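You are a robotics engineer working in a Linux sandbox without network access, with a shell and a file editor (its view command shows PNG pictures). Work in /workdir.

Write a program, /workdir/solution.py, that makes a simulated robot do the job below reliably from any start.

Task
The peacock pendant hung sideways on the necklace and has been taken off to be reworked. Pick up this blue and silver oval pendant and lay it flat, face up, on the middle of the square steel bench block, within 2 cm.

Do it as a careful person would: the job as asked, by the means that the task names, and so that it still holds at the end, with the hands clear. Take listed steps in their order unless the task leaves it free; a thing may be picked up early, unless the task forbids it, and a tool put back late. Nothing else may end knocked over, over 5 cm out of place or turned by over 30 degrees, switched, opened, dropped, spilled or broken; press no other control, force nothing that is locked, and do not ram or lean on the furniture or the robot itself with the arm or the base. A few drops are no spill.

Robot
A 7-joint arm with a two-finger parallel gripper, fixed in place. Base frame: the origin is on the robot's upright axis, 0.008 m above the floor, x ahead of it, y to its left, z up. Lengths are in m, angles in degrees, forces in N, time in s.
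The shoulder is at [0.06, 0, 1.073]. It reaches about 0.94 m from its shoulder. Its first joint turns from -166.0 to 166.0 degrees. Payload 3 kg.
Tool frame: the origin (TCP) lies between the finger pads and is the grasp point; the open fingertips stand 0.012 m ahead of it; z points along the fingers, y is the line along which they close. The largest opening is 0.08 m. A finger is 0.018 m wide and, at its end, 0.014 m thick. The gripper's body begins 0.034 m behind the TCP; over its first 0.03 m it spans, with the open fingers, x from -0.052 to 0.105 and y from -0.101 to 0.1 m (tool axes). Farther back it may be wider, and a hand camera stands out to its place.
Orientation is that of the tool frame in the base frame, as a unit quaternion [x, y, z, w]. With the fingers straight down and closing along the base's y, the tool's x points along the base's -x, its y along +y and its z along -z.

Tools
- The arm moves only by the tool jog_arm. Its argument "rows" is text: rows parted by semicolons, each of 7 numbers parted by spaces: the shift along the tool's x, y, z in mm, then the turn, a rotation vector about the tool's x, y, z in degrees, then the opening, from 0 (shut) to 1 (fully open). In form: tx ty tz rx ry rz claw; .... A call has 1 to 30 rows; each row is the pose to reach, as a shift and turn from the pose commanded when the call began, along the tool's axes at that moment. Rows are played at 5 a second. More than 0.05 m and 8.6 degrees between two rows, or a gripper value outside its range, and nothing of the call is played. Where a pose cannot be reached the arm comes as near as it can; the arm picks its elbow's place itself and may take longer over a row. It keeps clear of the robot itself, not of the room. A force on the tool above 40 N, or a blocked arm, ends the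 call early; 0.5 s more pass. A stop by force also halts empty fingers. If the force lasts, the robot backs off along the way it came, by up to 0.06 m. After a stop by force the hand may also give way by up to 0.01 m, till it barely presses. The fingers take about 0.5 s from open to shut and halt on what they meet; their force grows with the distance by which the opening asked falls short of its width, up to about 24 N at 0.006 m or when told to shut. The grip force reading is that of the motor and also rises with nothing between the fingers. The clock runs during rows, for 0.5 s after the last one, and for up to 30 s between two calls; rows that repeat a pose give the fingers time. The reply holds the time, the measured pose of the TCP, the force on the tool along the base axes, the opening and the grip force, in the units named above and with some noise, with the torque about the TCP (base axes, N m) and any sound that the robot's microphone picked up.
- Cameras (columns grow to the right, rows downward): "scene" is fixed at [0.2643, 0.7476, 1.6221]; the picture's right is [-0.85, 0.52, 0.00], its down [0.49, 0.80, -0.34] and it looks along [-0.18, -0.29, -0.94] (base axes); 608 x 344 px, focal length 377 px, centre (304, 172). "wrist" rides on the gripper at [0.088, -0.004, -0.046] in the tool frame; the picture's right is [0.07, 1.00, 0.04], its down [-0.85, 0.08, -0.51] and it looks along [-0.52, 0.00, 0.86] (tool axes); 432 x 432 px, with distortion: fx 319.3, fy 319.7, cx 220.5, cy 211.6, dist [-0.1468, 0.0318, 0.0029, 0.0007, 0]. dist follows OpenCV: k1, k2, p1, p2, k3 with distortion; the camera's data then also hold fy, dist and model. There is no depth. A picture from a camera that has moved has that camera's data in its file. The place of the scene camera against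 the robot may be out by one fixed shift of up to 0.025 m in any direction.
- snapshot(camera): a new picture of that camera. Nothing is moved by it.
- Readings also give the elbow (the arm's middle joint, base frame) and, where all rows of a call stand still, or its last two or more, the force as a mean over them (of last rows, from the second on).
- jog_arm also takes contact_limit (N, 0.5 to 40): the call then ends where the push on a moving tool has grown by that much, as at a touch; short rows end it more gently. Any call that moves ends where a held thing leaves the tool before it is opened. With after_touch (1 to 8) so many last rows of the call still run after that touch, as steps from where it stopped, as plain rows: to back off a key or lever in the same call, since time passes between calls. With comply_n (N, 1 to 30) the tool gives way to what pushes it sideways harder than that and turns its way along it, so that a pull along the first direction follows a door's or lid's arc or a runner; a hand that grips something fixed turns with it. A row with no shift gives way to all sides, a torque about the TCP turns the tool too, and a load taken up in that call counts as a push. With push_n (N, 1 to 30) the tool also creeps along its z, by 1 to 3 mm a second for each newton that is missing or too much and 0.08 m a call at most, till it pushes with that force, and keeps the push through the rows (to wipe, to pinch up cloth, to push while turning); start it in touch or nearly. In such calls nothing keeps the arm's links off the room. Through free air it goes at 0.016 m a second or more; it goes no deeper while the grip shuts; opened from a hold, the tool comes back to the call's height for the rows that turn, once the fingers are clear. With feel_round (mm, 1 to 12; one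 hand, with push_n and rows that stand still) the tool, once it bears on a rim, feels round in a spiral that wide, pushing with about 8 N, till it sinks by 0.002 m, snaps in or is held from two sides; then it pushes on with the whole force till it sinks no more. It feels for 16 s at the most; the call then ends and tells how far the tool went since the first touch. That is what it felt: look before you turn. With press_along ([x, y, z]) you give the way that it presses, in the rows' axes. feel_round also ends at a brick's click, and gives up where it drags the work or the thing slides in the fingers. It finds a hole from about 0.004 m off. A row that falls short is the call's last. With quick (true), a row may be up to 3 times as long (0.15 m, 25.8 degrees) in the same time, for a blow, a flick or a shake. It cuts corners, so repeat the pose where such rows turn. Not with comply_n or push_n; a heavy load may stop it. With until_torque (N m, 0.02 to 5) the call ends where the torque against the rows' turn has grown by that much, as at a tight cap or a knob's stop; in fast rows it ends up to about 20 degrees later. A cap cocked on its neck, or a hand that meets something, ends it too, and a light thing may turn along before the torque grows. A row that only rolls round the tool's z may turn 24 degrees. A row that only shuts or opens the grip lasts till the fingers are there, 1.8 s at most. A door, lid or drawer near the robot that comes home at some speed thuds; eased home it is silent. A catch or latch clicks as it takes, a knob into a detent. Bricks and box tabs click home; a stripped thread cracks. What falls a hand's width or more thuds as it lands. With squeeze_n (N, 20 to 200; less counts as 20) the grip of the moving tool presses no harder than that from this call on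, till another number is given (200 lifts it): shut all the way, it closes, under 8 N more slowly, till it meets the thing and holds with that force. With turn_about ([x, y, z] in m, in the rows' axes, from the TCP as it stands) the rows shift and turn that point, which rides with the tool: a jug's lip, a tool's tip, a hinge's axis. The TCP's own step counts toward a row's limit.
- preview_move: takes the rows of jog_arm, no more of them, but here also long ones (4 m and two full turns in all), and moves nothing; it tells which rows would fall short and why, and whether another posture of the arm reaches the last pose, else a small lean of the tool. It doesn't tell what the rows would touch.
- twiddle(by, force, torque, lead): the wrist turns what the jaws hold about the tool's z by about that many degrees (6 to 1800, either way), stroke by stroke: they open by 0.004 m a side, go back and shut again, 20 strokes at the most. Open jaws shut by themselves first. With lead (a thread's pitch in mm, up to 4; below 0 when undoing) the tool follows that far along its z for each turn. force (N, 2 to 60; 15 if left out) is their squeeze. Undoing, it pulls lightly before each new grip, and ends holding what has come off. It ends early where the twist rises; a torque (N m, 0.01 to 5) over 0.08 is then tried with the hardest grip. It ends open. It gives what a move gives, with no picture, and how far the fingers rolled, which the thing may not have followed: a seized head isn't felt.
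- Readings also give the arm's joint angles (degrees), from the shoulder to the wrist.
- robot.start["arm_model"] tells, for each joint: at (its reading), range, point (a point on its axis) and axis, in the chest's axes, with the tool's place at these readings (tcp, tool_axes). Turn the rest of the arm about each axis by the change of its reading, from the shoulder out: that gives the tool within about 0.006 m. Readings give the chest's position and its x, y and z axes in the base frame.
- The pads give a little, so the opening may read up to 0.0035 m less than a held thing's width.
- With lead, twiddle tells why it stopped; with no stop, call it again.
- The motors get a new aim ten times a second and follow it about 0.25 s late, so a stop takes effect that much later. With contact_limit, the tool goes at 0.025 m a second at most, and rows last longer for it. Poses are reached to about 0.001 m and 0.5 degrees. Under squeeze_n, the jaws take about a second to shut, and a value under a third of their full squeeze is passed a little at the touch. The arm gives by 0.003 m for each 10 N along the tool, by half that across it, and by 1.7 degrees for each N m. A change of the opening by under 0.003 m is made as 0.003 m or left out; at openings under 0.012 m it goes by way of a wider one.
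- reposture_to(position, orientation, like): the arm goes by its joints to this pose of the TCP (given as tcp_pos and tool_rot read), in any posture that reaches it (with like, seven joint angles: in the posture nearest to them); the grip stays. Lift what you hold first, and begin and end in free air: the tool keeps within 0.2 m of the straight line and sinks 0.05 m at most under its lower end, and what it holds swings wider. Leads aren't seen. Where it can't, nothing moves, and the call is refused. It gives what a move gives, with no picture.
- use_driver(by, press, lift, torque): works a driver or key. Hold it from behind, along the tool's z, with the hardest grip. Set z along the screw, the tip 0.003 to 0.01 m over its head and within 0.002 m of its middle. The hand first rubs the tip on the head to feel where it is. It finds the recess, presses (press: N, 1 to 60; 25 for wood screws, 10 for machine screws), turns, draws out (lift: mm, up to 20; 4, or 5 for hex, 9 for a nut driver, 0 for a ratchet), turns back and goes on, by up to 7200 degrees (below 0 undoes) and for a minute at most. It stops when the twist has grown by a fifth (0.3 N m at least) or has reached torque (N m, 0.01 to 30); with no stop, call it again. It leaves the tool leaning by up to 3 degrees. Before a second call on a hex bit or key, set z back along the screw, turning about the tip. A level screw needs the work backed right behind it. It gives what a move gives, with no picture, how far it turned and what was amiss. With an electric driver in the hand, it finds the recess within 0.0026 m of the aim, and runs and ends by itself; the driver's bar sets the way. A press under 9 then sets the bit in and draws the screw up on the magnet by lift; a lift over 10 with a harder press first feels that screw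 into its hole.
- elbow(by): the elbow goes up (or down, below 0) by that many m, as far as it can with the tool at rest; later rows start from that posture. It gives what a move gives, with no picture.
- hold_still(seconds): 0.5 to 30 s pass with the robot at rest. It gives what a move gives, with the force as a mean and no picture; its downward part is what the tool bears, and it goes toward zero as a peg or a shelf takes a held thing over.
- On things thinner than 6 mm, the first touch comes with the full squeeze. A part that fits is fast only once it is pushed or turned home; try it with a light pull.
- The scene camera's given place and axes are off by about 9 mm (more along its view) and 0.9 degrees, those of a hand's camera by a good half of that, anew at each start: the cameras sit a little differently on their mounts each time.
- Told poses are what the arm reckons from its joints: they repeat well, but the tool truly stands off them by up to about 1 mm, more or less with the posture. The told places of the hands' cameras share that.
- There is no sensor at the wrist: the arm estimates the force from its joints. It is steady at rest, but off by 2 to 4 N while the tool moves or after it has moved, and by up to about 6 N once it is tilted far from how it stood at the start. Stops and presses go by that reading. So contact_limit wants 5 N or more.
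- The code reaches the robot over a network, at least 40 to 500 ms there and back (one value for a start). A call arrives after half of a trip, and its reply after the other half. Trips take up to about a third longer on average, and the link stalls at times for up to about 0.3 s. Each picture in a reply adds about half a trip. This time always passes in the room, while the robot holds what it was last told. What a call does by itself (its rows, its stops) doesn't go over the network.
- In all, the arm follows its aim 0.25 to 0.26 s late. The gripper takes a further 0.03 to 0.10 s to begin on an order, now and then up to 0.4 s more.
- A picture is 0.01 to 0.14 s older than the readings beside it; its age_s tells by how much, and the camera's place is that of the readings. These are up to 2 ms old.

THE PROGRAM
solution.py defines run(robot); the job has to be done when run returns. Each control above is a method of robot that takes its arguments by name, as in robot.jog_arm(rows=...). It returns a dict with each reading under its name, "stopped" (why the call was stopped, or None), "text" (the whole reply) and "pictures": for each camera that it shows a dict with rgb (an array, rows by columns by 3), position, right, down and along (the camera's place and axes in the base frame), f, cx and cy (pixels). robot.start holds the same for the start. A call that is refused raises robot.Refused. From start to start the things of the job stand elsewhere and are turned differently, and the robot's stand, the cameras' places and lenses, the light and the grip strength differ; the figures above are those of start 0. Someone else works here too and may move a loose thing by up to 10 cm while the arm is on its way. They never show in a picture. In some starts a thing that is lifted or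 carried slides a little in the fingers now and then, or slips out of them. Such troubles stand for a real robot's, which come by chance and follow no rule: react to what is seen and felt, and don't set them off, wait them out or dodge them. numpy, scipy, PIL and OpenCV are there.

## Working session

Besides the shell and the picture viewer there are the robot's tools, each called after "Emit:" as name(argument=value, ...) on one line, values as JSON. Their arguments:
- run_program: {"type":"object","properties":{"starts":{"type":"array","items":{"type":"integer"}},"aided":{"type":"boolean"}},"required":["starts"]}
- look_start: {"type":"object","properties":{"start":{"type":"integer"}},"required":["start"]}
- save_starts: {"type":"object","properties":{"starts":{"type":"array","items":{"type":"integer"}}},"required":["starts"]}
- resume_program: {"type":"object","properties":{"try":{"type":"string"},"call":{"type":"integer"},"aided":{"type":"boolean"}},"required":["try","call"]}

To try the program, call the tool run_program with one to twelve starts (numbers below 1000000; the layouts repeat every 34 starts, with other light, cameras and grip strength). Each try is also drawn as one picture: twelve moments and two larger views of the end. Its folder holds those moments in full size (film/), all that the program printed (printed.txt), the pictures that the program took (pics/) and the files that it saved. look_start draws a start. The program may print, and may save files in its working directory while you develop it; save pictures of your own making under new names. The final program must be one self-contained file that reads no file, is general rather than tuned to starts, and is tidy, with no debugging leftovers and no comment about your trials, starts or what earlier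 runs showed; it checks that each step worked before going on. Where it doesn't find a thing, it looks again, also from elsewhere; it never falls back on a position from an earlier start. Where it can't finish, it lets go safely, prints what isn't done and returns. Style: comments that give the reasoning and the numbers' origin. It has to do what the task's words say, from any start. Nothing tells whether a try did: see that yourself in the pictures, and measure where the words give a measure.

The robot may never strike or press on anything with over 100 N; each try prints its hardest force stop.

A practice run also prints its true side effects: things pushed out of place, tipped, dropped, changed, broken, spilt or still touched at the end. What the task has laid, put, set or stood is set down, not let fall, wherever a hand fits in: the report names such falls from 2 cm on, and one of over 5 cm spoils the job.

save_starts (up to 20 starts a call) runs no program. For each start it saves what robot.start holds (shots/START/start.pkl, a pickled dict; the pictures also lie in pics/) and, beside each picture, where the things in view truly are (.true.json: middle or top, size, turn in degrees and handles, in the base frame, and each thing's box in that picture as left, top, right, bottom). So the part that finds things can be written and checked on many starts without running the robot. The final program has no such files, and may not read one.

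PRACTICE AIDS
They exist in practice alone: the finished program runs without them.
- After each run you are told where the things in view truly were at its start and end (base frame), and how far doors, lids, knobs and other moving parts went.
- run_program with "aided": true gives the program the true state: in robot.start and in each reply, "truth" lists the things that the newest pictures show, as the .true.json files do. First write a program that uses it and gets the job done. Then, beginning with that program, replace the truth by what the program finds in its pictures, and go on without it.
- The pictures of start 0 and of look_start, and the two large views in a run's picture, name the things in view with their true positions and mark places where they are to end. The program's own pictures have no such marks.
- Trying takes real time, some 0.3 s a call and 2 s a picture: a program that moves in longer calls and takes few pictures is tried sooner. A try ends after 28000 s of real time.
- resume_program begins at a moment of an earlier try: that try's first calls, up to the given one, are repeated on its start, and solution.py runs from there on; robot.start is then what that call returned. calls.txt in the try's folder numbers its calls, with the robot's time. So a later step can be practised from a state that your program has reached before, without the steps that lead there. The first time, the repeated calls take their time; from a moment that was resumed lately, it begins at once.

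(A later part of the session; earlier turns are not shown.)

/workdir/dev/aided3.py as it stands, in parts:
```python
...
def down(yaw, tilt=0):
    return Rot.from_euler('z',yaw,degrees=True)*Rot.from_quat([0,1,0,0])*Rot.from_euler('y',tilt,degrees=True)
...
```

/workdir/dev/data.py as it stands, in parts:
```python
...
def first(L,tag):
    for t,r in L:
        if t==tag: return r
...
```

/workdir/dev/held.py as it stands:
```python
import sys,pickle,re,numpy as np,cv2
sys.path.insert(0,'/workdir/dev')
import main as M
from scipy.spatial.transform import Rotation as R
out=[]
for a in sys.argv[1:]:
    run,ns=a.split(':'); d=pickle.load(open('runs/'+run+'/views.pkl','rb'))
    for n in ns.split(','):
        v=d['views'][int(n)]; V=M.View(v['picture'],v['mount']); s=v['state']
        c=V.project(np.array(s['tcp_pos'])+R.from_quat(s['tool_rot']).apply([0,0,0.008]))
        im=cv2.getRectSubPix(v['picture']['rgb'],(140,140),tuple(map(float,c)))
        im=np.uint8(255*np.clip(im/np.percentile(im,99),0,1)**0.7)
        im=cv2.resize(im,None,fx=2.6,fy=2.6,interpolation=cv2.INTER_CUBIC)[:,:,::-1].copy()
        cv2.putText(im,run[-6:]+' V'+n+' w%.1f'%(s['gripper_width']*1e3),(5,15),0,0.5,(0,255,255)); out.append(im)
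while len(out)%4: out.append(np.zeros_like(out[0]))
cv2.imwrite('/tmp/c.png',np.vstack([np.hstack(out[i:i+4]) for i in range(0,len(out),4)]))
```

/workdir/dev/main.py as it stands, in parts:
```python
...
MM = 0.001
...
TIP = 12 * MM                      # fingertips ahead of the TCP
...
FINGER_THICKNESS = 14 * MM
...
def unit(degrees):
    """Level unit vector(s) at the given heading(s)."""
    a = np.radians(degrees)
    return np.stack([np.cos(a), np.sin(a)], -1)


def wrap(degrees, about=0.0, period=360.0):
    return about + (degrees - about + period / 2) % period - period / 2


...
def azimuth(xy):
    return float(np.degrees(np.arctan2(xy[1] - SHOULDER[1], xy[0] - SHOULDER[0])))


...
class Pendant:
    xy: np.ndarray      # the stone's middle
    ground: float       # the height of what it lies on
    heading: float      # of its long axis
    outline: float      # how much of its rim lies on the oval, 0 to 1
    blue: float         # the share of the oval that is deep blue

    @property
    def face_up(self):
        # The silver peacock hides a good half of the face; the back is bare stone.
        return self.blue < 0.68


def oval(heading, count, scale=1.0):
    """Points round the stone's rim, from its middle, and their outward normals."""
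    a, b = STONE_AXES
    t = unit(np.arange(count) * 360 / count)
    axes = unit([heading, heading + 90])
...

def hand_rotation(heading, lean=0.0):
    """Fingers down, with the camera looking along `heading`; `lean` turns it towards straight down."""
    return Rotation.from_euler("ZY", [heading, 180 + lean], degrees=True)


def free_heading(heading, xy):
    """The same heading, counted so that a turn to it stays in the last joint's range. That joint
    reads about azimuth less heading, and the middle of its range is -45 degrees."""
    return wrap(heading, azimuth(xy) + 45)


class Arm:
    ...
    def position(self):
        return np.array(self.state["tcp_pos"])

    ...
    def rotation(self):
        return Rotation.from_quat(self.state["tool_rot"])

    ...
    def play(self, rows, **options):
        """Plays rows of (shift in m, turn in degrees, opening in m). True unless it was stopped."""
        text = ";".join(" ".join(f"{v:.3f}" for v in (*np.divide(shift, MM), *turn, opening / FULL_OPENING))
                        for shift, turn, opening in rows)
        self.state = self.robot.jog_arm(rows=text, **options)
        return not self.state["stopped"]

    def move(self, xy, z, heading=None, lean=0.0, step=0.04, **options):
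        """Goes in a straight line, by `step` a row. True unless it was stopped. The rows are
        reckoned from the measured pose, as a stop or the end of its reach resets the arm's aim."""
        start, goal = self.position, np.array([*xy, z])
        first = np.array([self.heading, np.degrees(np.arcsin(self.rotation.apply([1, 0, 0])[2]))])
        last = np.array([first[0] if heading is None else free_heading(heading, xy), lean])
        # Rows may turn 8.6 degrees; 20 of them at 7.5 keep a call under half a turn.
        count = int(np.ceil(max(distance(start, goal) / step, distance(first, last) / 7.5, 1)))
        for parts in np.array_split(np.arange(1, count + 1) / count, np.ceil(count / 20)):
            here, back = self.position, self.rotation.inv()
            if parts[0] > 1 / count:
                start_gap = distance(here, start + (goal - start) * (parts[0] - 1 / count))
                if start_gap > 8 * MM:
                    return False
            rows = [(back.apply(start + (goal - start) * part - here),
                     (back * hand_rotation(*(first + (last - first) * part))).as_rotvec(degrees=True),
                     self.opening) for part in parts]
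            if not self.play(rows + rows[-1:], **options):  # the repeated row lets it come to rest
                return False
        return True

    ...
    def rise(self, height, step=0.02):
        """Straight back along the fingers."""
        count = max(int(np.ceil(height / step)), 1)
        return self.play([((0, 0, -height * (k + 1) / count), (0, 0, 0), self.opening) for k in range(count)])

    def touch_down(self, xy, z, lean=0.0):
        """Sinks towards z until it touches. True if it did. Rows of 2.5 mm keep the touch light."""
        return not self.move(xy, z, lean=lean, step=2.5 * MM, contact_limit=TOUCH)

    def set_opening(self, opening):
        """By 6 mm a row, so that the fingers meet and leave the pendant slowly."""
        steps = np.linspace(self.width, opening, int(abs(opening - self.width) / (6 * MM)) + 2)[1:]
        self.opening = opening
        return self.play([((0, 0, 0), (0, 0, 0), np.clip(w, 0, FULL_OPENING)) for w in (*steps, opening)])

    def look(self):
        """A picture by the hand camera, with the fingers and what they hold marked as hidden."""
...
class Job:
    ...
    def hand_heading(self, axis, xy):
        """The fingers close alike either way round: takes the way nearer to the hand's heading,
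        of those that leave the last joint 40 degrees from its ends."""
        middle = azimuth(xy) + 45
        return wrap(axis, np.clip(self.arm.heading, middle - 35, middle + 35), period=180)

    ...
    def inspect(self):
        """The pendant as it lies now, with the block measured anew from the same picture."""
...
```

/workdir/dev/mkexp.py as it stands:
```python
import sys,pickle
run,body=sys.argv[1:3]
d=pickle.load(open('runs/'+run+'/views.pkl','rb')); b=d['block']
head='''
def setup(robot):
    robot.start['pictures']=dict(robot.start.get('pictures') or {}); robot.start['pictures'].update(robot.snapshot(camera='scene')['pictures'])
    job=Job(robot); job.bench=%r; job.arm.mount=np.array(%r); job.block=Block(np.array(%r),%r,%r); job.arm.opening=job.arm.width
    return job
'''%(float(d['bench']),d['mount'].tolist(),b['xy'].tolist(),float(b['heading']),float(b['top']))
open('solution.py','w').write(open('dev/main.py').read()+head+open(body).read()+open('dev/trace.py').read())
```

View /tmp/c.png

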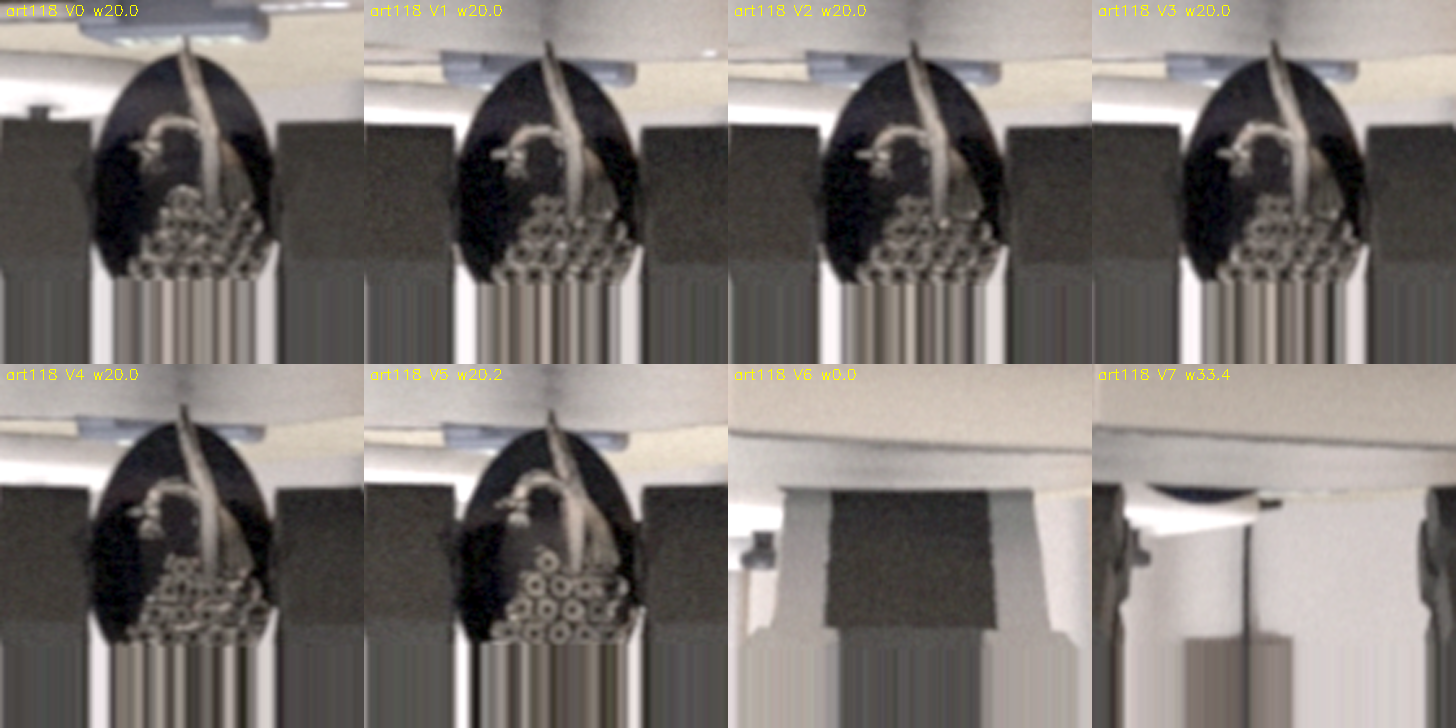

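View /workdir/runs/018_start118/film.png

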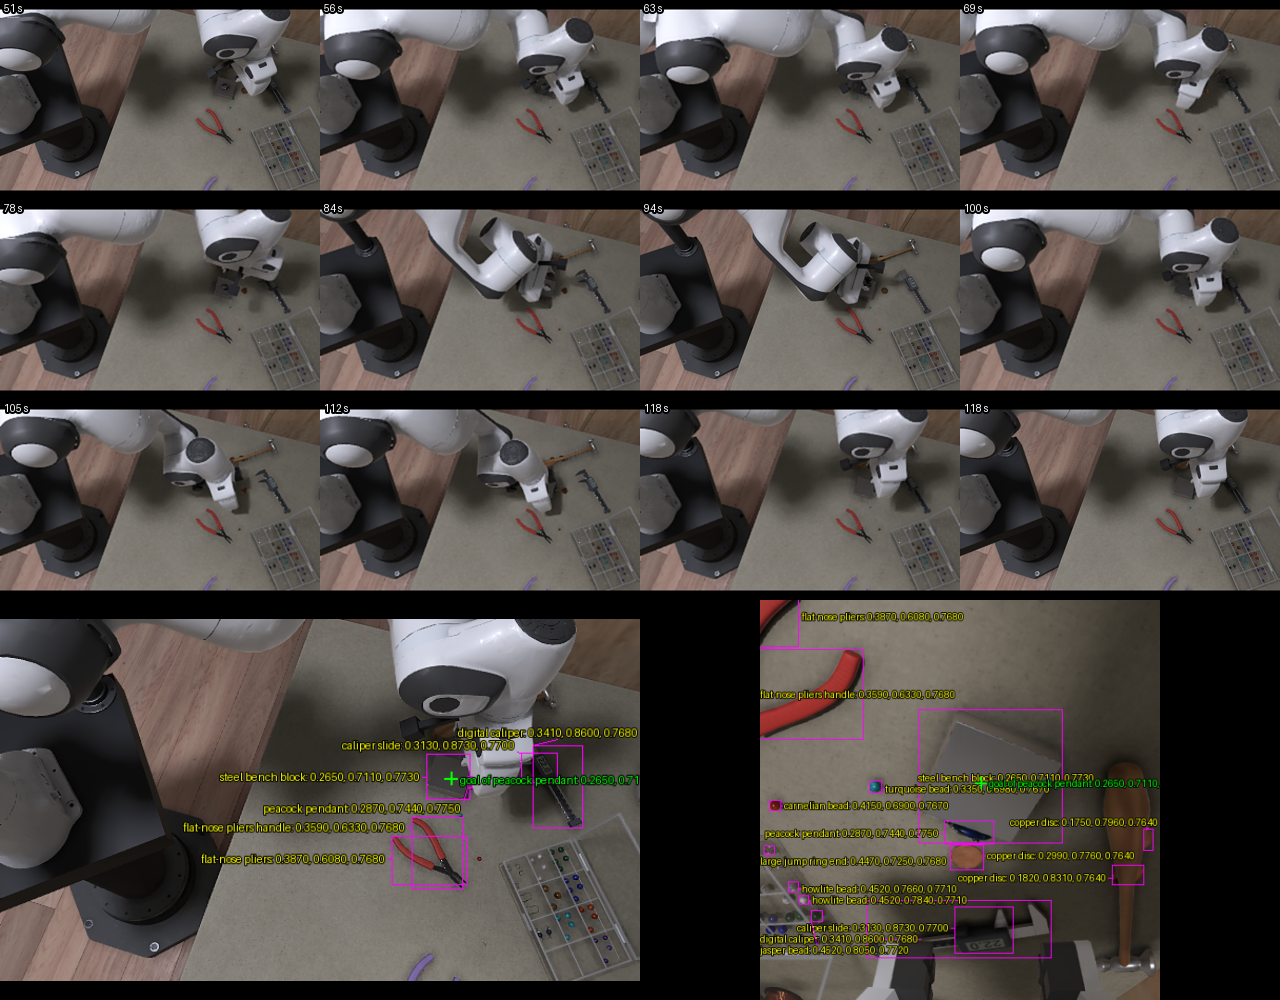

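```bash
cd /workdir && for r in 011_start107 011_start109 011_start117 007_start107 007_start109 016_start109; do echo == $r; grep -nE "^(play|pick_up|carry|set_down|pendant_in|in_place)" runs/$r/log.txt | awk '/pick_up/{p=1} p' | sed -E 's/ +/ /g' | cut -c1-130 | head -42; done | head -230
```

```text
== 011_start107
36:pick_up -> 0.0131 
37:play (4) -> False t38.2 [0.0606, 0.605, 0.8028] h173 w0.0000 F[-1.5, 1.5, -1.5] stopped in row 4: the held thing left the tool;
38:carry_to_block -> False 
39:play (3) -> True t39.4 [0.0605, 0.6047, 0.8455] h173 w0.0340 F[0.9, -0.3, -1.2] 
40:play (3) -> True t40.6 [0.0607, 0.6046, 0.895] h173 w0.0340 F[1.7, 0.4, -0.4] 
44:play (15) -> True t44.9 [0.2534, 0.6713, 0.9549] h74 w0.0340 F[0.4, -0.1, -1.0] 
47:pendant_in (,V9) -> Pendant([0.0616 0.6056],0.7555,172.6,0.6741,0.3396) 
48:in_place -> False 
49:play (15) -> True t49.4 [0.0614, 0.6052, 0.8454] h172 w0.0340 F[1.2, -0.8, 0.3] 
51:pendant_in (,V11) -> Pendant([0.0614 0.6054],0.7555,170.9,0.6843,0.3462) 
53:play (4) -> True t51.0 [0.0612, 0.6058, 0.7999] h171 w0.0370 F[-0.2, 2.7, -0.4] 
55:pendant_in (,V12) -> Pendant([0.0616 0.6054],0.7555,170.9,0.6367,0.2899) 
56:play (17) -> False t54.9 [0.0618, 0.6057, 0.7684] h171 w0.0370 F[1.0, -0.4, 1.3] stopped in row 15: the force on the tool chang
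57:play (1) -> True t55.7 [0.0617, 0.6058, 0.7696] h171 w0.0370 F[0.6, 0.2, 0.2] 
58:play (8) -> True t58.1 [0.0617, 0.6058, 0.7695] h171 w0.0200 F[0.6, 0.3, 0.2] 
59:pick_up -> 0.0131 
60:play (4) -> True t59.9 [0.0618, 0.6048, 0.8023] h171 w0.0197 F[0.6, 1.0, -1.1] 
61:play (10) -> False t61.1 [0.1294, 0.6351, 0.8024] h171 w0.0000 F[0.3, 0.2, -0.5] stopped in row 4: the held thing left the tool
62:carry_to_block -> False 
63:play (3) -> True t62.3 [0.1295, 0.6348, 0.8451] h171 w0.0340 F[0.2, 1.5, -1.0] 
64:play (3) -> True t63.5 [0.1296, 0.6353, 0.8949] h171 w0.0340 F[0.1, 0.6, -0.5] 
68:play (14) -> True t67.7 [0.2542, 0.6721, 0.9557] h74 w0.0340 F[-0.4, 0.5, -1.0] 
71:pendant_in (,V13) -> Pendant([0.0938 0.6201],0.7555,167,0.6066,0.3361) 
72:in_place -> False 
73:play (14) -> True t72.0 [0.0941, 0.6188, 0.8447] h167 w0.0340 F[1.0, 1.1, -0.6] 
75:pendant_in (,V15) -> Pendant([0.0937 0.62 ],0.7555,166.2,0.6375,0.3582) 
77:play (4) -> True t73.7 [0.0939, 0.6202, 0.8007] h166 w0.0370 F[-1.5, 0.5, -1.7] 
79:pendant_in (,V16) -> Pendant([0.0943 0.6198],0.7555,164.9,0.631,0.2911) 
80:play (17) -> False t77.6 [0.0935, 0.6205, 0.7686] h166 w0.0370 F[-1.3, 0.3, 0.5] stopped in row 15: the force on the tool chang
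81:play (1) -> True t78.4 [0.0935, 0.6205, 0.7696] h166 w0.0370 F[-0.9, 0.8, 0.3] 
82:play (8) -> True t80.8 [0.0935, 0.6205, 0.7695] h166 w0.0197 F[-0.8, 0.8, 0.3] 
83:pick_up -> 0.0129 
84:play (4) -> True t82.1 [0.0937, 0.6201, 0.802] h166 w0.0197 F[-0.2, 0.3, -1.5] 
85:play (9) -> True t84.5 [0.259, 0.6902, 0.8029] h166 w0.0197 F[-0.4, -0.4, -0.1] 
88:carry_to_block -> True 
89:play (10) -> False t87.1 [0.259, 0.6906, 0.7883] h166 w0.0197 F[-1.0, 0.4, -1.6] stopped in row 10: the force on the tool chang
90:play (1) -> True t88.1 [0.2588, 0.6906, 0.7894] h166 w0.0197 F[-0.7, 1.0, -2.0] 
91:play (4) -> True t89.9 [0.2588, 0.6907, 0.7894] h166 w0.0338 F[-0.7, 1.1, -1.9] 
92:set_down -> True 
93:play (3) -> True t91.0 [0.2589, 0.6903, 0.8446] h166 w0.0338 F[0.6, 0.9, -0.2] 
94:play (3) -> True t92.2 [0.2594, 0.6909, 0.8957] h166 w0.0338 F[-0.1, -0.1, -2.0] 
97:pendant_in (,V18) -> Pendant([0.26 0.6908],0.7745,-13.91,0.5884,0.2311) 
== 011_start109
47:pick_up -> 0.0131 
48:play (4) -> True t42.1 [0.3155, 0.7145, 0.8169] h135 w0.0205 F[-0.2, -1.1, 0.1] 
49:play (9) -> True t44.5 [0.4858, 0.6191, 0.8183] h135 w0.0205 F[0.4, -1.5, 1.7] 
52:carry_to_block -> True 
53:play (10) -> False t46.9 [0.4863, 0.6204, 0.8048] h135 w0.0096 F[-1.0, -2.3, 2.7] stopped in row 9: the force on the tool chang
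54:play (1) -> True t47.6 [0.486, 0.6203, 0.8057] h135 w0.0096 F[0.6, -2.2, 2.0] 
55:play (6) -> True t49.6 [0.486, 0.6203, 0.8058] h135 w0.0339 F[0.6, -2.3, 2.1] 
56:set_down -> True 
57:play (3) -> True t50.7 [0.4851, 0.62, 0.8602] h134 w0.0339 F[-0.2, -2.3, 1.1] 
58:play (3) -> True t51.9 [0.4863, 0.6206, 0.9093] h135 w0.0339 F[0.5, -1.5, 1.1] 
61:pendant_in (,V13) -> Pendant([0.4837 0.6252],0.7895,138.9,0.5364,0.8874) 
62:in_place -> False 
63:play (2) -> True t53.7 [0.4838, 0.6251, 0.8799] h139 w0.0339 F[0.3, -0.8, 0.8] 
65:pendant_in (,V14) -> Pendant([0.4837 0.625 ],0.7895,135.1,0.5865,0.8958) 
66:play (6) -> True t55.7 [0.3967, 0.496, 0.9695] h139 w0.0339 F[1.1, -1.5, 0.1] 
== 011_start117
47:pick_up -> 0.0129 
48:play (4) -> True t59.6 [0.2036, 0.4641, 0.8145] h135 w0.0205 F[1.9, -1.2, 0.1] 
49:play (12) -> False t62.1 [0.3202, 0.5986, 0.8147] h135 w0.0000 F[-0.4, -1.4, -0.3] stopped in row 8: the held thing left the to
50:carry_to_block -> False 
51:play (3) -> True t63.7 [0.3201, 0.5989, 0.8577] h135 w0.0339 F[2.3, 0.0, -1.4] 
52:play (3) -> True t65.3 [0.3206, 0.5985, 0.907] h135 w0.0339 F[-0.2, 0.1, -0.8] 
55:pendant_in (,V12) -> Pendant([0.3033 0.5743],0.7678,123.2,0.6076,0.5005) 
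56:in_place -> False 
57:play (3) -> True t68.1 [0.3035, 0.5749, 0.8578] h123 w0.0339 F[1.6, -0.8, 0.0] 
59:pendant_in (,V13) -> Pendant([0.3031 0.574 ],0.7678,121.6,0.6657,0.5168) 
61:play (4) -> True t70.7 [0.3029, 0.574, 0.812] h121 w0.0371 F[1.0, -1.8, 1.6] 
63:pendant_in (,V14) -> Pendant([0.3031 0.5741],0.7678,121.2,0.6561,0.5506) 
64:play (17) -> False t75.8 [0.3034, 0.5738, 0.7798] h121 w0.0371 F[-1.1, -0.6, 2.6] stopped in row 16: the force on the tool chan
65:play (1) -> True t77.0 [0.3033, 0.5739, 0.7808] h121 w0.0371 F[-1.4, -1.1, 1.3] 
66:play (8) -> True t79.7 [0.3034, 0.5739, 0.7808] h121 w0.0208 F[-1.4, -1.0, 1.3] 
67:pick_up -> 0.013 
68:play (4) -> True t81.5 [0.3035, 0.5735, 0.8141] h121 w0.0208 F[-0.5, -1.0, -0.8] 
69:play (6) -> False t83.5 [0.3748, 0.6669, 0.8157] h122 w0.0000 F[0.4, -0.8, 0.3] stopped in row 6: the held thing left the tool;
70:carry_to_block -> False 
71:play (3) -> True t85.1 [0.375, 0.667, 0.8572] h122 w0.0339 F[0.3, -1.0, -0.7] 
72:play (3) -> True t86.6 [0.3751, 0.6673, 0.9078] h122 w0.0339 F[0.2, -1.5, -0.6] 
75:pendant_in (,V15) -> Pendant([0.3729 0.6611],0.7868,132.8,0.5165,0.9117) 
76:in_place -> False 
77:play (3) -> True t89.7 [0.3728, 0.6614, 0.8765] h133 w0.0339 F[-0.8, 0.0, 0.2] 
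79:pendant_in (,V16) -> Pendant([0.3729 0.6611],0.7868,129.3,0.5232,0.9134) 
80:play (6) -> True t92.6 [0.316, 0.5424, 0.9678] h133 w0.0339 F[0.3, -0.5, 0.8] 
== 007_start107
36:pick_up -> 0.0137 
37:play (4) -> False t41.0 [0.0604, 0.6038, 0.7934] h122 w0.0065 F[-0.9, -0.6, -0.8] stopped in row 4: the held thing left the too
38:carry_to_block -> False 
39:play (3) -> True t42.1 [0.0604, 0.6035, 0.8449] h122 w0.0346 F[0.0, -1.3, -2.0] 
40:play (3) -> True t43.3 [0.0603, 0.6039, 0.8953] h122 w0.0346 F[-0.5, 0.8, -0.4] 
44:play (8) -> True t46.3 [0.2553, 0.672, 0.9554] h74 w0.0346 F[-1.7, -0.1, -0.8] 
47:pendant_in (,V9) -> Pendant([0.0478 0.6042],0.7556,117.7,0.7751,1) 
48:in_place -> False 
49:play (8) -> True t49.5 [0.0475, 0.6031, 0.8445] h118 w0.0346 F[1.0, -0.1, -0.2] 
51:pendant_in (,V11) -> Pendant([0.0477 0.6047],0.7556,116.3,0.7825,1) 
52:play (1) -> True t50.5 [0.0478, 0.6031, 0.8553] h118 w0.0346 F[-1.0, 1.2, -0.6] 
53:play (4) -> True t51.9 [0.0477, 0.6001, 0.9565] h118 w0.0346 F[-0.9, 0.0, -0.2] 
== 007_start109
36:pick_up -> 0.0132 
37:play (4) -> True t39.6 [0.3235, 0.6224, 0.8167] h174 w0.0205 F[0.0, -2.7, 1.2] 
38:play (8) -> False t41.7 [0.4852, 0.6206, 0.8178] h174 w0.0000 F[-0.6, -1.4, 1.1] stopped in row 8: the held thing left the tool
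39:carry_to_block -> False 
40:play (3) -> True t42.9 [0.4844, 0.62, 0.8595] h174 w0.0339 F[-0.4, -1.7, -0.1] 
41:play (3) -> True t44.0 [0.4863, 0.6212, 0.9099] h174 w0.0339 F[0.5, -0.3, 1.6] 
44:pendant_in (,V9) -> Pendant([0.4765 0.6047],0.7891,13.03,0.4449,0.9022) 
45:in_place -> False 
46:play (4) -> True t46.2 [0.4761, 0.605, 0.8787] h193 w0.0339 F[-0.9, -1.6, 1.5] 
48:pendant_in (,V10) -> Pendant([0.4765 0.6047],0.7891,9.283,0.471,0.8951) 
49:play (6) -> True t48.2 [0.3997, 0.4943, 0.9702] h193 w0.0339 F[-0.1, -1.8, 0.1] 
== 016_start109
14:pick_up -> 0.0121 
15:play (1) -> True t65.7 [0.4833, 0.6252, 0.8086] h140 w0.0198 F[-0.9, -0.5, -0.5] 
17:play (12) -> True t68.7 [0.4844, 0.6201, 0.8095] h60 w0.0198 F[0.1, -0.4, 0.9] 
18:play (7) -> False t70.6 [0.4849, 0.6216, 0.8015] h60 w0.0102 F[-0.8, -1.5, 3.2] stopped in row 7: the force on the tool changed
19:play (1) -> True t71.4 [0.4847, 0.6215, 0.8027] h60 w0.0102 F[-0.3, -1.8, 0.8] 
20:play (5) -> True t73.3 [0.4847, 0.6216, 0.8028] h60 w0.0342 F[-0.4, -1.7, 0.9] 
21:set_down -> True 
22:play (3) -> True t74.5 [0.4846, 0.6217, 0.8595] h60 w0.0342 F[-0.4, -1.0, -0.4] 
23:play (3) -> True t75.6 [0.4845, 0.6211, 0.9101] h60 w0.0342 F[-1.2, -2.0, 1.0] 
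26:pendant_in (,V4) -> Pendant([0.4804 0.6247],0.7895,52.49,0.5213,0.4919) 
27:play (13) -> True t79.8 [0.4852, 0.6212, 0.9098] h150 w0.0371 F[0.0, -1.5, 1.0] 
28:play (12) -> True t82.7 [0.4842, 0.6214, 0.9103] h233 w0.0371 F[0.3, -0.8, 1.9] 
29:play (8) -> True t85.2 [0.4782, 0.6219, 0.85] h232 w0.0371 F[-1.7, -0.6, 1.6] 
30:play (2) -> True t86.2 [0.4794, 0.6227, 0.8192] h232 w0.0371 F[-1.1, -0.8, 0.3] 
32:play (10) -> False t88.7 [0.4788, 0.623, 0.8035] h232 w0.0371 F[-0.5, 1.0, 1.0] stopped in row 9: the force on the tool changed
34:play (8) -> True t91.1 [0.4788, 0.623, 0.8035] h232 w0.0198 F[-0.3, 1.0, 0.5] 
36:play (4) -> True t92.5 [0.4785, 0.6217, 0.8299] h232 w0.0198 F[-0.7, -0.9, 0.4] 
38:play (8) -> False t93.9 [0.4665, 0.5948, 0.83] h237 w0.0000 F[-1.3, 0.8, 1.5] stopped in row 4: the held thing left the tool; t
40:play (5) -> True t95.5 [0.4566, 0.5697, 0.8042] h240 w0.0000 F[0.6, -1.6, 1.9] 
41:play (7) -> True t97.5 [0.4645, 0.5827, 0.8046] h240 w0.0000 F[0.1, -0.4, 0.6] 
43:play (3) -> True t98.7 [0.4658, 0.5873, 0.8046] h240 w0.0000 F[0.1, -1.1, 1.2] 
45:play (3) -> True t99.9 [0.4698, 0.5917, 0.8044] h240 w0.0000 F[-0.8, -1.9, 1.2] 
47:play (3) -> True t101.2 [0.4707, 0.5959, 0.8045] h240 w0.0000 F[1.0, -1.9, 1.4] 
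49:play (3) -> True t102.4 [0.4741, 0.6003, 0.8044] h240 w0.0000 F[-0.6, -1.5, 0.0] 
51:play (5) -> True t104.0 [0.4791, 0.6094, 0.8046] h240 w0.0000 F[-1.2, -2.1, 0.7] 
53:play (5) -> True t105.6 [0.4853, 0.6186, 0.8053] h240 w0.0000 F[-0.7, -1.6, 1.8] 
55:play (5) -> False t107.1 [0.4856, 0.6187, 0.8013] h240 w0.0000 F[0.4, -1.5, 2.1] stopped in row 5: the force on the tool change
56:play (1) -> True t107.9 [0.4857, 0.6188, 0.8024] h240 w0.0000 F[0.3, -0.8, 1.2] 
57:play (7) -> True t110.2 [0.4857, 0.6188, 0.8025] h240 w0.0339 F[0.4, -0.8, 1.3] 
58:set_down -> True 
59:play (3) -> True t111.4 [0.4854, 0.6185, 0.8604] h240 w0.0339 F[0.7, -0.4, 1.1] 
60:play (3) -> True t112.5 [0.4858, 0.6191, 0.9094] h240 w0.0339 F[-0.3, -1.0, 0.7] 
63:pendant_in (,V17) -> Pendant([0.5185 0.6293],0.7895,1.675,0.4683,0.3018) 
64:play (9) -> True t116.1 [0.5184, 0.6287, 0.8791] h181 w0.0339 F[-0.6, -1.9, 0.9] 
66:pendant_in (,V18) -> None 
```

```bash
cd /workdir && cp dev/main.py dev/main_v2.py && python - <<'E'
s=open('dev/main.py').read()
s=s.replace('''def hand_rotation(heading, lean=0.0):
    """Fingers down, with the camera looking along `heading`; `lean` turns it towards straight down."""
    return Rotation.from_euler("ZY", [heading, 180 + lean], degrees=True)
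''','''FINGERS_DOWN = Rotation.from_euler("Y", 180, degrees=True)


def hand_rotation(heading, lean=0.0, roll=0.0):
    """Fingers down, with the camera looking along `heading`. `lean` turns the camera towards
    straight down, and `roll` raises the finger on the tool's +y side."""
    return Rotation.from_euler("ZYX", [heading, lean, roll], degrees=True) * FINGERS_DOWN
''')
s=s.replace('''    @property
    def heading(self):
        x, y, _ = self.rotation.apply([0, 1, 0])
        return free_heading(np.degrees(np.arctan2(-x, y)), self.position)
''','''    @property
    def angles(self):
        """Heading, lean and roll."""
        heading, lean, roll = (self.rotation * FINGERS_DOWN.inv()).as_euler("ZYX", degrees=True)
        return np.array([free_heading(heading, self.position), lean, roll])

    @property
    def heading(self):
        return self.angles[0]
''')
s=s.replace('''    def move(self, xy, z, heading=None, lean=0.0, step=0.04, **options):''','''    def move(self, xy, z, heading=None, lean=0.0, roll=0.0, step=0.04, **options):''')
s=s.replace('''        first = np.array([self.heading, np.degrees(np.arcsin(self.rotation.apply([1, 0, 0])[2]))])
        last = np.array([first[0] if heading is None else free_heading(heading, xy), lean])
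''','''        first = self.angles
        last = np.array([first[0] if heading is None else free_heading(heading, xy), lean, roll])
''')
s=s.replace('''    def touch_down(self, xy, z, lean=0.0):''','''    def touch_down(self, xy, z, roll=0.0):''')
s=s.replace('''self.move(xy, z, lean=lean, step=2.5 * MM''','''self.move(xy, z, roll=roll, step=2.5 * MM''')
open('dev/main.py','w').write(s)
E
cat > dev/e6.py <<'E'
def low_corner(width,roll):
    r=np.radians(abs(roll)); return TIP*np.cos(r)+(width/2+FINGER_THICKNESS)*np.sin(r)
def run(robot):
    job=setup(robot); arm=job.arm
    def rep(tag,pic=True):
        n=arm.look().n if pic else -1
        print('  ',tag,'V%d'%n,'z%.1f'%((arm.position[2]-job.block.top)/MM),'w%.1f'%(arm.width/MM),arm.state['ft_force'],(arm.state['stopped'] or '')[:45],'REACH' if 'out of reach' in arm.state['text'] else '')
    p=job.inspect(); print(p)
    for rho,up in ((6,0),(10,0),(14,0),(10,0),(14,0),(6,0)):
        if p is None or p.ground!=job.block.top: break
        b=job.block
        h=job.hand_heading(p.heading,p.xy); arm.opening=0.030
        arm.move(p.xy,b.top+0.04,h)
        side=unit(h+90)
        xy=p.xy-side*8*MM*np.sin(np.radians(rho))
        arm.move(xy,b.top+0.025,h,roll=rho)
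        arm.touch_down(xy,b.top+low_corner(0.030,rho)-4*MM,rho); rep('rho %d touch (exp %.1f)'%(rho,low_corner(.03,rho)/MM),False)
        arm.set_opening(0); rep('shut')
        if 0.005<arm.width<0.013:
            arm.move(xy,b.top+0.03,h,roll=rho,step=0.005); rep('lift',False)
            xy=b.xy-side*8*MM
            arm.move(xy,b.top+0.03,h,roll=-20); rep('rolled',False)
            arm.touch_down(xy,b.top+0.012,-20); rep('touch')
            arm.move(xy,arm.position[2]+4*MM,h,roll=-20)
            arm.set_opening(0.04); rep('open')
            arm.move(arm.position[:2],b.top+0.05,h,roll=-20)
        else:
            arm.set_opening(0.032)
            arm.move(arm.position[:2],b.top+0.05,h,roll=rho)
        p=job.inspect(); print(p, None if p is None else (p.xy-job.block.xy)/MM)
E
python dev/mkexp.py 011_start118 dev/e6.py
```

```text
(no output)
```

Emit:
resume_program(try="011_start118", call=32)

```text
start 118: the program ran to its end; ended at 144 s after 69 calls; force stops 1, the hardest at 48 N; side effects: none; picture: runs/019_start118/film.png
truly, at the start (base frame, m): peacock pendant middle [0.394, 0.417, 0.769], turned -180.0 degrees; bench block face top [0.266, 0.711, 0.782], turned -47.0 degrees; steel bench block middle [0.266, 0.711, 0.773], turned -41.0 degrees; flat-nose pliers handle middle [0.359, 0.633, 0.768], turned to -0.0 degrees (shut 17.0, open 0.0); flat-nose pliers middle [0.387, 0.608, 0.768], turned 36.0 degrees; turquoise bead middle [0.335, 0.698, 0.767], turned -22.0 degrees; copper disc middle [0.182, 0.831, 0.764], turned -37.0 degrees; copper disc middle [0.299, 0.776, 0.764], turned -67.0 degrees
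truly, at the end (base frame, m): peacock pendant middle [0.275, 0.732, 0.788], turned 155.0 degrees; bench block face top [0.262, 0.712, 0.782], turned -46.0 degrees; steel bench block middle [0.262, 0.712, 0.773], turned -40.0 degrees; copper disc middle [0.299, 0.776, 0.764], turned -67.0 degrees; turquoise bead middle [0.335, 0.698, 0.767], turned -22.0 degrees; copper disc middle [0.175, 0.796, 0.764], turned 3.0 degrees; flat-nose pliers handle middle [0.359, 0.633, 0.768], turned to -0.0 degrees (shut 17.0, open 0.0); copper disc middle [0.182, 0.831, 0.764], turned -37.0 degrees; carnelian bead middle [0.415, 0.69, 0.767], turned 4.0 degrees; caliper slide middle [0.313, 0.873, 0.77], slid to 0.022 (shut 0.0, open 0.1); digital caliper middle [0.341, 0.86, 0.768], turned -1.0 degrees; flat-nose pliers middle [0.387, 0.608, 0.768], turned 36.0 degrees; large jump ring end middle [0.447, 0.725, 0.768], turned to 0.0 degrees (shut 0.0, open 35.0); large jump ring middle [0.451, 0.727, 0.768], turned -59.0 degrees; howlite bead middle [0.452, 0.766, 0.771], turned -5.0 degrees; large jump ring middle [0.453, 0.741, 0.768], turned -141.0 degrees
truly, parts that move: flat-nose pliers handle turns from 17 (shut) to 0 (open) degrees: -0 at the start, -0 to -0 on the way, -0 at the end; caliper slide slides from 0 (shut) to 100 (open) mm: 22 at the start, 22 to 22 on the way, 22 at the end; bead box lid turns from 0 (shut) to 105 (open) degrees: 93.4 at the start, 93.4 to 93.4 on the way, 93.4 at the end; large jump ring end turns from 0 (shut) to 35 (open) degrees: 0 at the start, 0 to 0 on the way, 0 at the end; large jump ring end turns from 0 (shut) to 35 (open) degrees: -0 at the start, -0 to -0 on the way, -0 at the end; large jump ring end turns from 0 (shut) to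 35 (open) degrees: 0 at the start, 0 to 0 on the way, 0 at the end
Pendant(xy=array([0.2628, 0.7095]), ground=0.7817332759474199, heading=np.float64(91.62867214931251), outline=np.float64(0.5878690843158951), blue=np.float64(0.2359611231101512))
   rho 6 touch (exp 15.0) V-1 z15.2 w29.6 [2.2, -0.1, -0.8] stopped in row 7: the force on the tool chang 
   shut V1 z14.4 w9.6 [1.1, -0.1, -2.4]  
   lift V-1 z30.8 w9.6 [1.8, 1.0, -2.2]  
   rolled V-1 z29.5 w9.6 [0.8, -0.6, -1.0]  
   touch V2 z17.9 w9.6 [-1.0, -0.8, -1.0] stopped in row 8: the force on the tool chang 
   open V3 z22.7 w39.6 [1.3, -1.7, 1.2]  
Pendant(xy=array([0.287, 0.716]), ground=0.7817332759474199, heading=np.float64(99.44417470831705), outline=np.float64(0.5557298019591848), blue=np.float64(0.24891774891774893)) [23.8228  5.5455]
   rho 10 touch (exp 16.9) V-1 z15.4 w29.6 [1.3, -1.8, 0.1] stopped in row 6: the force on the tool chang 
   shut V5 z19.4 w14.0 [1.1, -0.8, 4.5]  
Pendant(xy=array([0.2843, 0.7179]), ground=0.7817332759474199, heading=np.float64(85.18991545968056), outline=np.float64(0.5796985910694739), blue=np.float64(0.272924579489962)) [22.4552  6.4252]
   rho 14 touch (exp 18.7) V-1 z17.8 w29.6 [2.6, -0.3, 2.0]  
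   shut V7 z20.8 w1.6 [3.2, 0.6, 5.8]  
Pendant(xy=array([0.2808, 0.7219]), ground=0.7817332759474199, heading=np.float64(82.23503984927142), outline=np.float64(0.5686593778771054), blue=np.float64(0.20313344138303618)) [16.7021 11.1289]
   rho 10 touch (exp 16.9) V-1 z16.7 w29.2 [0.9, 0.0, -1.3] stopped in row 7: the force on the tool chang 
   shut V9 z22.9 w0.0 [2.1, -1.2, 0.4] stopped in row 6: the force on the tool passe 
Pendant(xy=array([0.2792, 0.7255]), ground=0.7817332759474199, heading=np.float64(80.68699014273312), outline=np.float64(0.588846897421715), blue=np.float64(0.2030319436924743)) [18.8292 15.0498]
   rho 14 touch (exp 18.7) V-1 z19.1 w30.0 [3.6, -0.7, 0.6] stopped in row 5: the force on the tool chang 
   shut V11 z20.8 w1.6 [1.6, -1.1, 3.3]  
Pendant(xy=array([0.2739, 0.7289]), ground=0.7817332759474199, heading=np.float64(78.21197713163265), outline=np.float64(0.5584107590678287), blue=np.float64(0.18594594594594593)) [11.3981 16.995 ]
   rho 6 touch (exp 15.0) V-1 z14.9 w29.2 [2.0, -1.3, -1.9] stopped in row 8: the force on the tool chang 
   shut V13 z18.7 w15.2 [1.9, -1.9, 4.9]  
Pendant(xy=array([0.2738, 0.7309]), ground=0.7817332759474199, heading=np.float64(66.25853100929355), outline=np.float64(0.5949991035313122), blue=np.float64(0.24268689057421453)) [12.1474 21.9716]
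```

```bash
cd /workdir && python dev/held.py 019_start118:1,2,3,5,7,9,11,13
```

```text
(no output)
```

View /tmp/c.png

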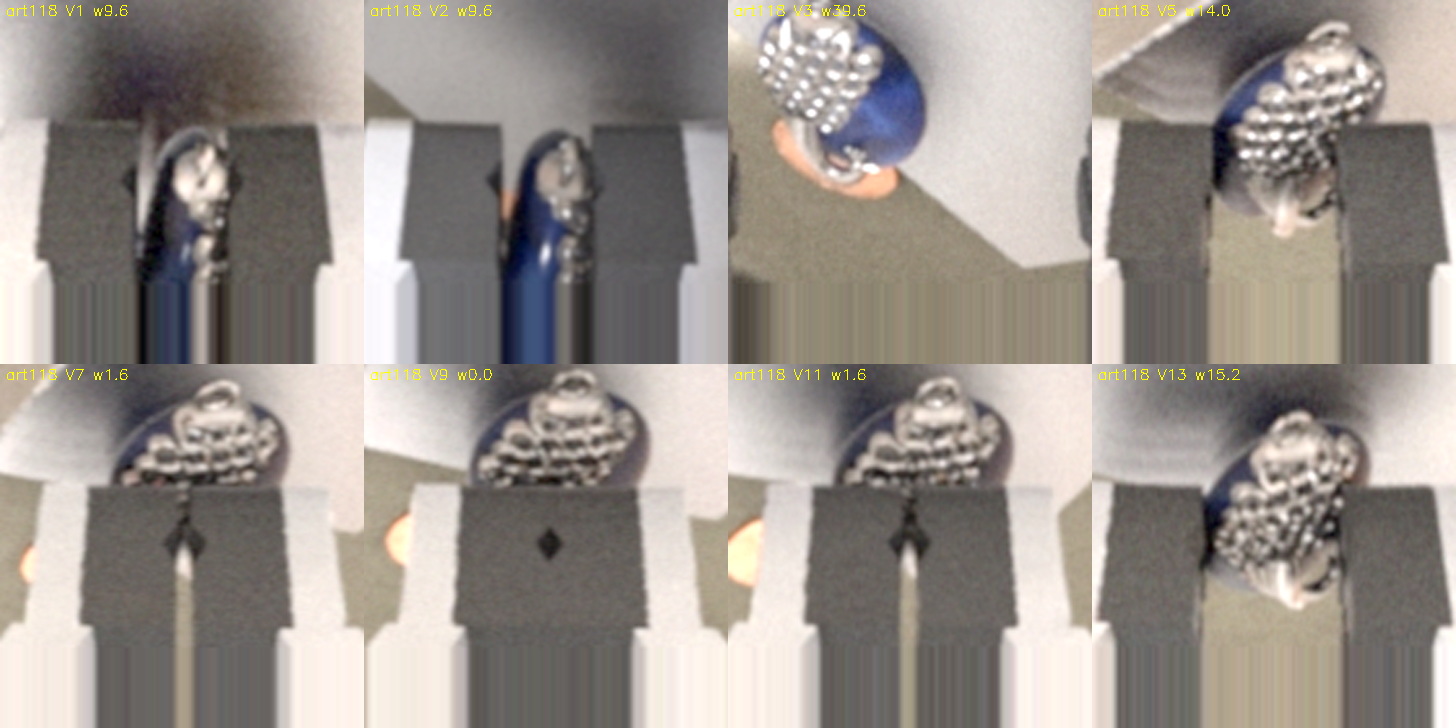

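```bash
cd /workdir && sed -n 30,48p runs/019_start118/calls.txt | cut -c1-150; head -12 runs/019_start118/log.txt | cut -c1-170
cat > dev/flip.py <<'E'
def low_corner(width,roll):
    r=np.radians(abs(roll)); return TIP*np.cos(r)+(width/2+FINGER_THICKNESS)*np.sin(r)
def rep(job,tag,pic=True):
    arm=job.arm
    n=arm.look().n if pic else -1
    print('  ',tag,'V%d'%n,'z%.1f'%((arm.position[2]-job.block.top)/MM),'w%.1f'%(arm.width/MM),arm.state['ft_force'],(arm.state['stopped'] or '')[:45],'REACH' if 'out of reach' in arm.state['text'] else '')
def show(job,p):
    print('P',None if p is None else ('up' if p.face_up else 'DOWN','blue %.2f'%p.blue,'on block' if p.ground==job.block.top else 'BENCH',np.round((p.xy-job.block.xy)/MM,1),'h%.0f'%p.heading))
def lay(job,side,pics=False):
    arm=job.arm; b=job.block; h=arm.heading
    xy=b.xy-side*unit(h+90)*8*MM
    arm.move(arm.position[:2],b.top+0.022,h,step=0.005)
    arm.move(xy,b.top+0.022,h,step=0.01)
    arm.touch_down(xy,b.top+TIP-4*MM); rep(job,'touch',pics)
    arm.rise(1*MM)
    seq=[(0,14)]*3+[(3,14)]*2+[(3+k*2,14+4*k) for k in range(1,7)]+[(15,38)]
    arm.play([((0,side*s*MM,0),(0,0,0),w*MM) for s,w in seq]); arm.opening=0.038; rep(job,'open',pics)
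E
cat dev/flip.py > dev/e7.py; cat >> dev/e7.py <<'E'
def run(robot):
    job=setup(robot); arm=job.arm; arm.opening=0
    lay(job,+1,True)
    p=job.inspect(); show(job,p)
E
python dev/mkexp.py 011_start118 dev/e7.py
```

```text
30 49.5 s jog_arm
31 50.7 s jog_arm
32 50.8 s snapshot
33 51.0 s snapshot
34 52.1 s jog_arm
35 52.2 s snapshot
36 54.5 s jog_arm
37 55.5 s jog_arm
38 57.6 s jog_arm
39 59.7 s jog_arm
40 59.8 s snapshot
41 61.5 s jog_arm
42 63.1 s jog_arm
43 65.3 s jog_arm
44 65.5 s snapshot
45 66.6 s jog_arm
46 69.0 s jog_arm
47 69.2 s snapshot
48 70.2 s jog_arm
play (2) -> True t52.1 [0.2638, 0.7102, 0.9021] h91 w0.0336 F[0.6, 0.0, -1.0]  
look  -> V0 
block_in (,V0) -> Block([0.2631 0.7098],48,0.7817) 
pendant_in (,V0) -> Pendant([0.2628 0.7095],0.7817,91.63,0.5879,0.236) 
play (4) -> True t54.5 [0.263, 0.709, 0.8214] h91 w0.0296 F[0.8, 1.1, -0.1]  
play (2) -> True t55.5 [0.263, 0.7097, 0.8069] h91 w0.0296 F[1.2, -0.9, -1.5]  
play (7) -> False t57.6 [0.2633, 0.7094, 0.7969] h91 w0.0296 F[2.2, -0.1, -0.8] stopped in row 7: the force on the tool changed by as much a 
play (6) -> True t59.7 [0.2634, 0.7091, 0.7961] h91 w0.0096 F[1.1, -0.1, -2.4]  
look  -> V1 
play (5) -> True t61.5 [0.2637, 0.7099, 0.8125] h91 w0.0096 F[1.8, 1.0, -2.2]  
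play (5) -> True t63.1 [0.2709, 0.7096, 0.8112] h92 w0.0096 F[0.8, -0.6, -1.0]  
play (8) -> False t65.3 [0.2711, 0.7109, 0.7996] h92 w0.0096 F[-1.0, -0.8, -1.0] stopped in row 8: the force on the tool changed by as much a 
```

Emit:
resume_program(try="019_start118", call=40)

```text
start 118: the program ran to its end; ended at 71 s after 11 calls; force stops 0; side effects: pendant tipped; pendant doesn't lie flat; picture: runs/020_start118/film.png
truly, at the start (base frame, m): peacock pendant middle [0.394, 0.417, 0.769], turned -180.0 degrees; bench block face top [0.266, 0.711, 0.782], turned -47.0 degrees; steel bench block middle [0.266, 0.711, 0.773], turned -41.0 degrees; flat-nose pliers handle middle [0.359, 0.633, 0.768], turned to -0.0 degrees (shut 17.0, open 0.0); flat-nose pliers middle [0.387, 0.608, 0.768], turned 36.0 degrees; turquoise bead middle [0.335, 0.698, 0.767], turned -22.0 degrees; copper disc middle [0.182, 0.831, 0.764], turned -37.0 degrees; copper disc middle [0.299, 0.776, 0.764], turned -67.0 degrees
truly, at the end (base frame, m): peacock pendant middle [0.265, 0.711, 0.786], turned 17.0 degrees; bench block face top [0.266, 0.711, 0.782], turned -47.0 degrees; steel bench block middle [0.266, 0.711, 0.773], turned -41.0 degrees; turquoise bead middle [0.335, 0.698, 0.767], turned -22.0 degrees; copper disc middle [0.299, 0.776, 0.764], turned -67.0 degrees; copper disc middle [0.175, 0.796, 0.764], turned 3.0 degrees; flat-nose pliers handle middle [0.359, 0.633, 0.768], turned to -0.0 degrees (shut 17.0, open 0.0); copper disc middle [0.182, 0.831, 0.764], turned -37.0 degrees; flat-nose pliers middle [0.387, 0.608, 0.768], turned 36.0 degrees; caliper slide middle [0.313, 0.873, 0.77], slid to 0.022 (shut 0.0, open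 0.1); digital caliper middle [0.341, 0.86, 0.768], turned -1.0 degrees; jasper bead middle [0.452, 0.805, 0.772], turned -5.0 degrees; chasing hammer middle [0.186, 0.847, 0.776], turned 89.0 degrees; jasper bead middle [0.455, 0.822, 0.772], turned 136.0 degrees; tiger eye bead middle [0.5, 0.762, 0.773], turned 42.0 degrees; tiger eye bead middle [0.518, 0.775, 0.773], turned 89.0 degrees
truly, parts that move: flat-nose pliers handle turns from 17 (shut) to 0 (open) degrees: -0 at the start, -0 to -0 on the way, -0 at the end; caliper slide slides from 0 (shut) to 100 (open) mm: 22 at the start, 22 to 22 on the way, 22 at the end; bead box lid turns from 0 (shut) to 105 (open) degrees: 93.4 at the start, 93.4 to 93.4 on the way, 93.4 at the end
   touch V0 z13.7 w9.6 [1.4, 0.1, 1.5] stopped in row 6: the force on the tool chang 
   open V1 z15.0 w38.4 [1.4, 0.5, -1.2]  
P ('DOWN', 'blue 0.98', 'on block', array([-0.8,  4.3]), 'h104')
```

```bash
cd /workdir && tail -2 runs/020_start118/calls.txt; cat dev/flip.py > dev/e8.py; cat >> dev/e8.py <<'E'
def run(robot):
    job=setup(robot); arm=job.arm
    p=job.inspect(); show(job,p)
    for rho,turn in ((6,0),(6,180),(9,0),(9,180),(4,0),(4,180),(12,0),(12,180)):
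        if p is None or p.ground!=job.block.top or p.face_up: break
        b=job.block
        h=wrap(p.heading,azimuth(p.xy)+45+(turn-90),period=180); arm.opening=0.030
        arm.move(p.xy,b.top+0.04,h)
        side=unit(h+90)
        xy=p.xy-side*8*MM*np.sin(np.radians(rho))
        arm.move(xy,b.top+0.025,h,roll=rho)
        arm.touch_down(xy,b.top+low_corner(0.030,rho)-4*MM,rho); rep(job,'rho %d h%.0f touch (exp %.1f)'%(rho,h,low_corner(.03,rho)/MM),False)
        arm.set_opening(0); rep(job,'shut')
        if 0.005<arm.width<0.013:
            lay(job,-1)
        else:
            arm.set_opening(0.032)
            arm.move(arm.position[:2],b.top+0.05,h,roll=rho)
        p=job.inspect(); show(job,p)
E
python dev/mkexp.py 011_start118 dev/e8.py
```

```text
50 70.9 s jog_arm
51 71.0 s snapshot
```

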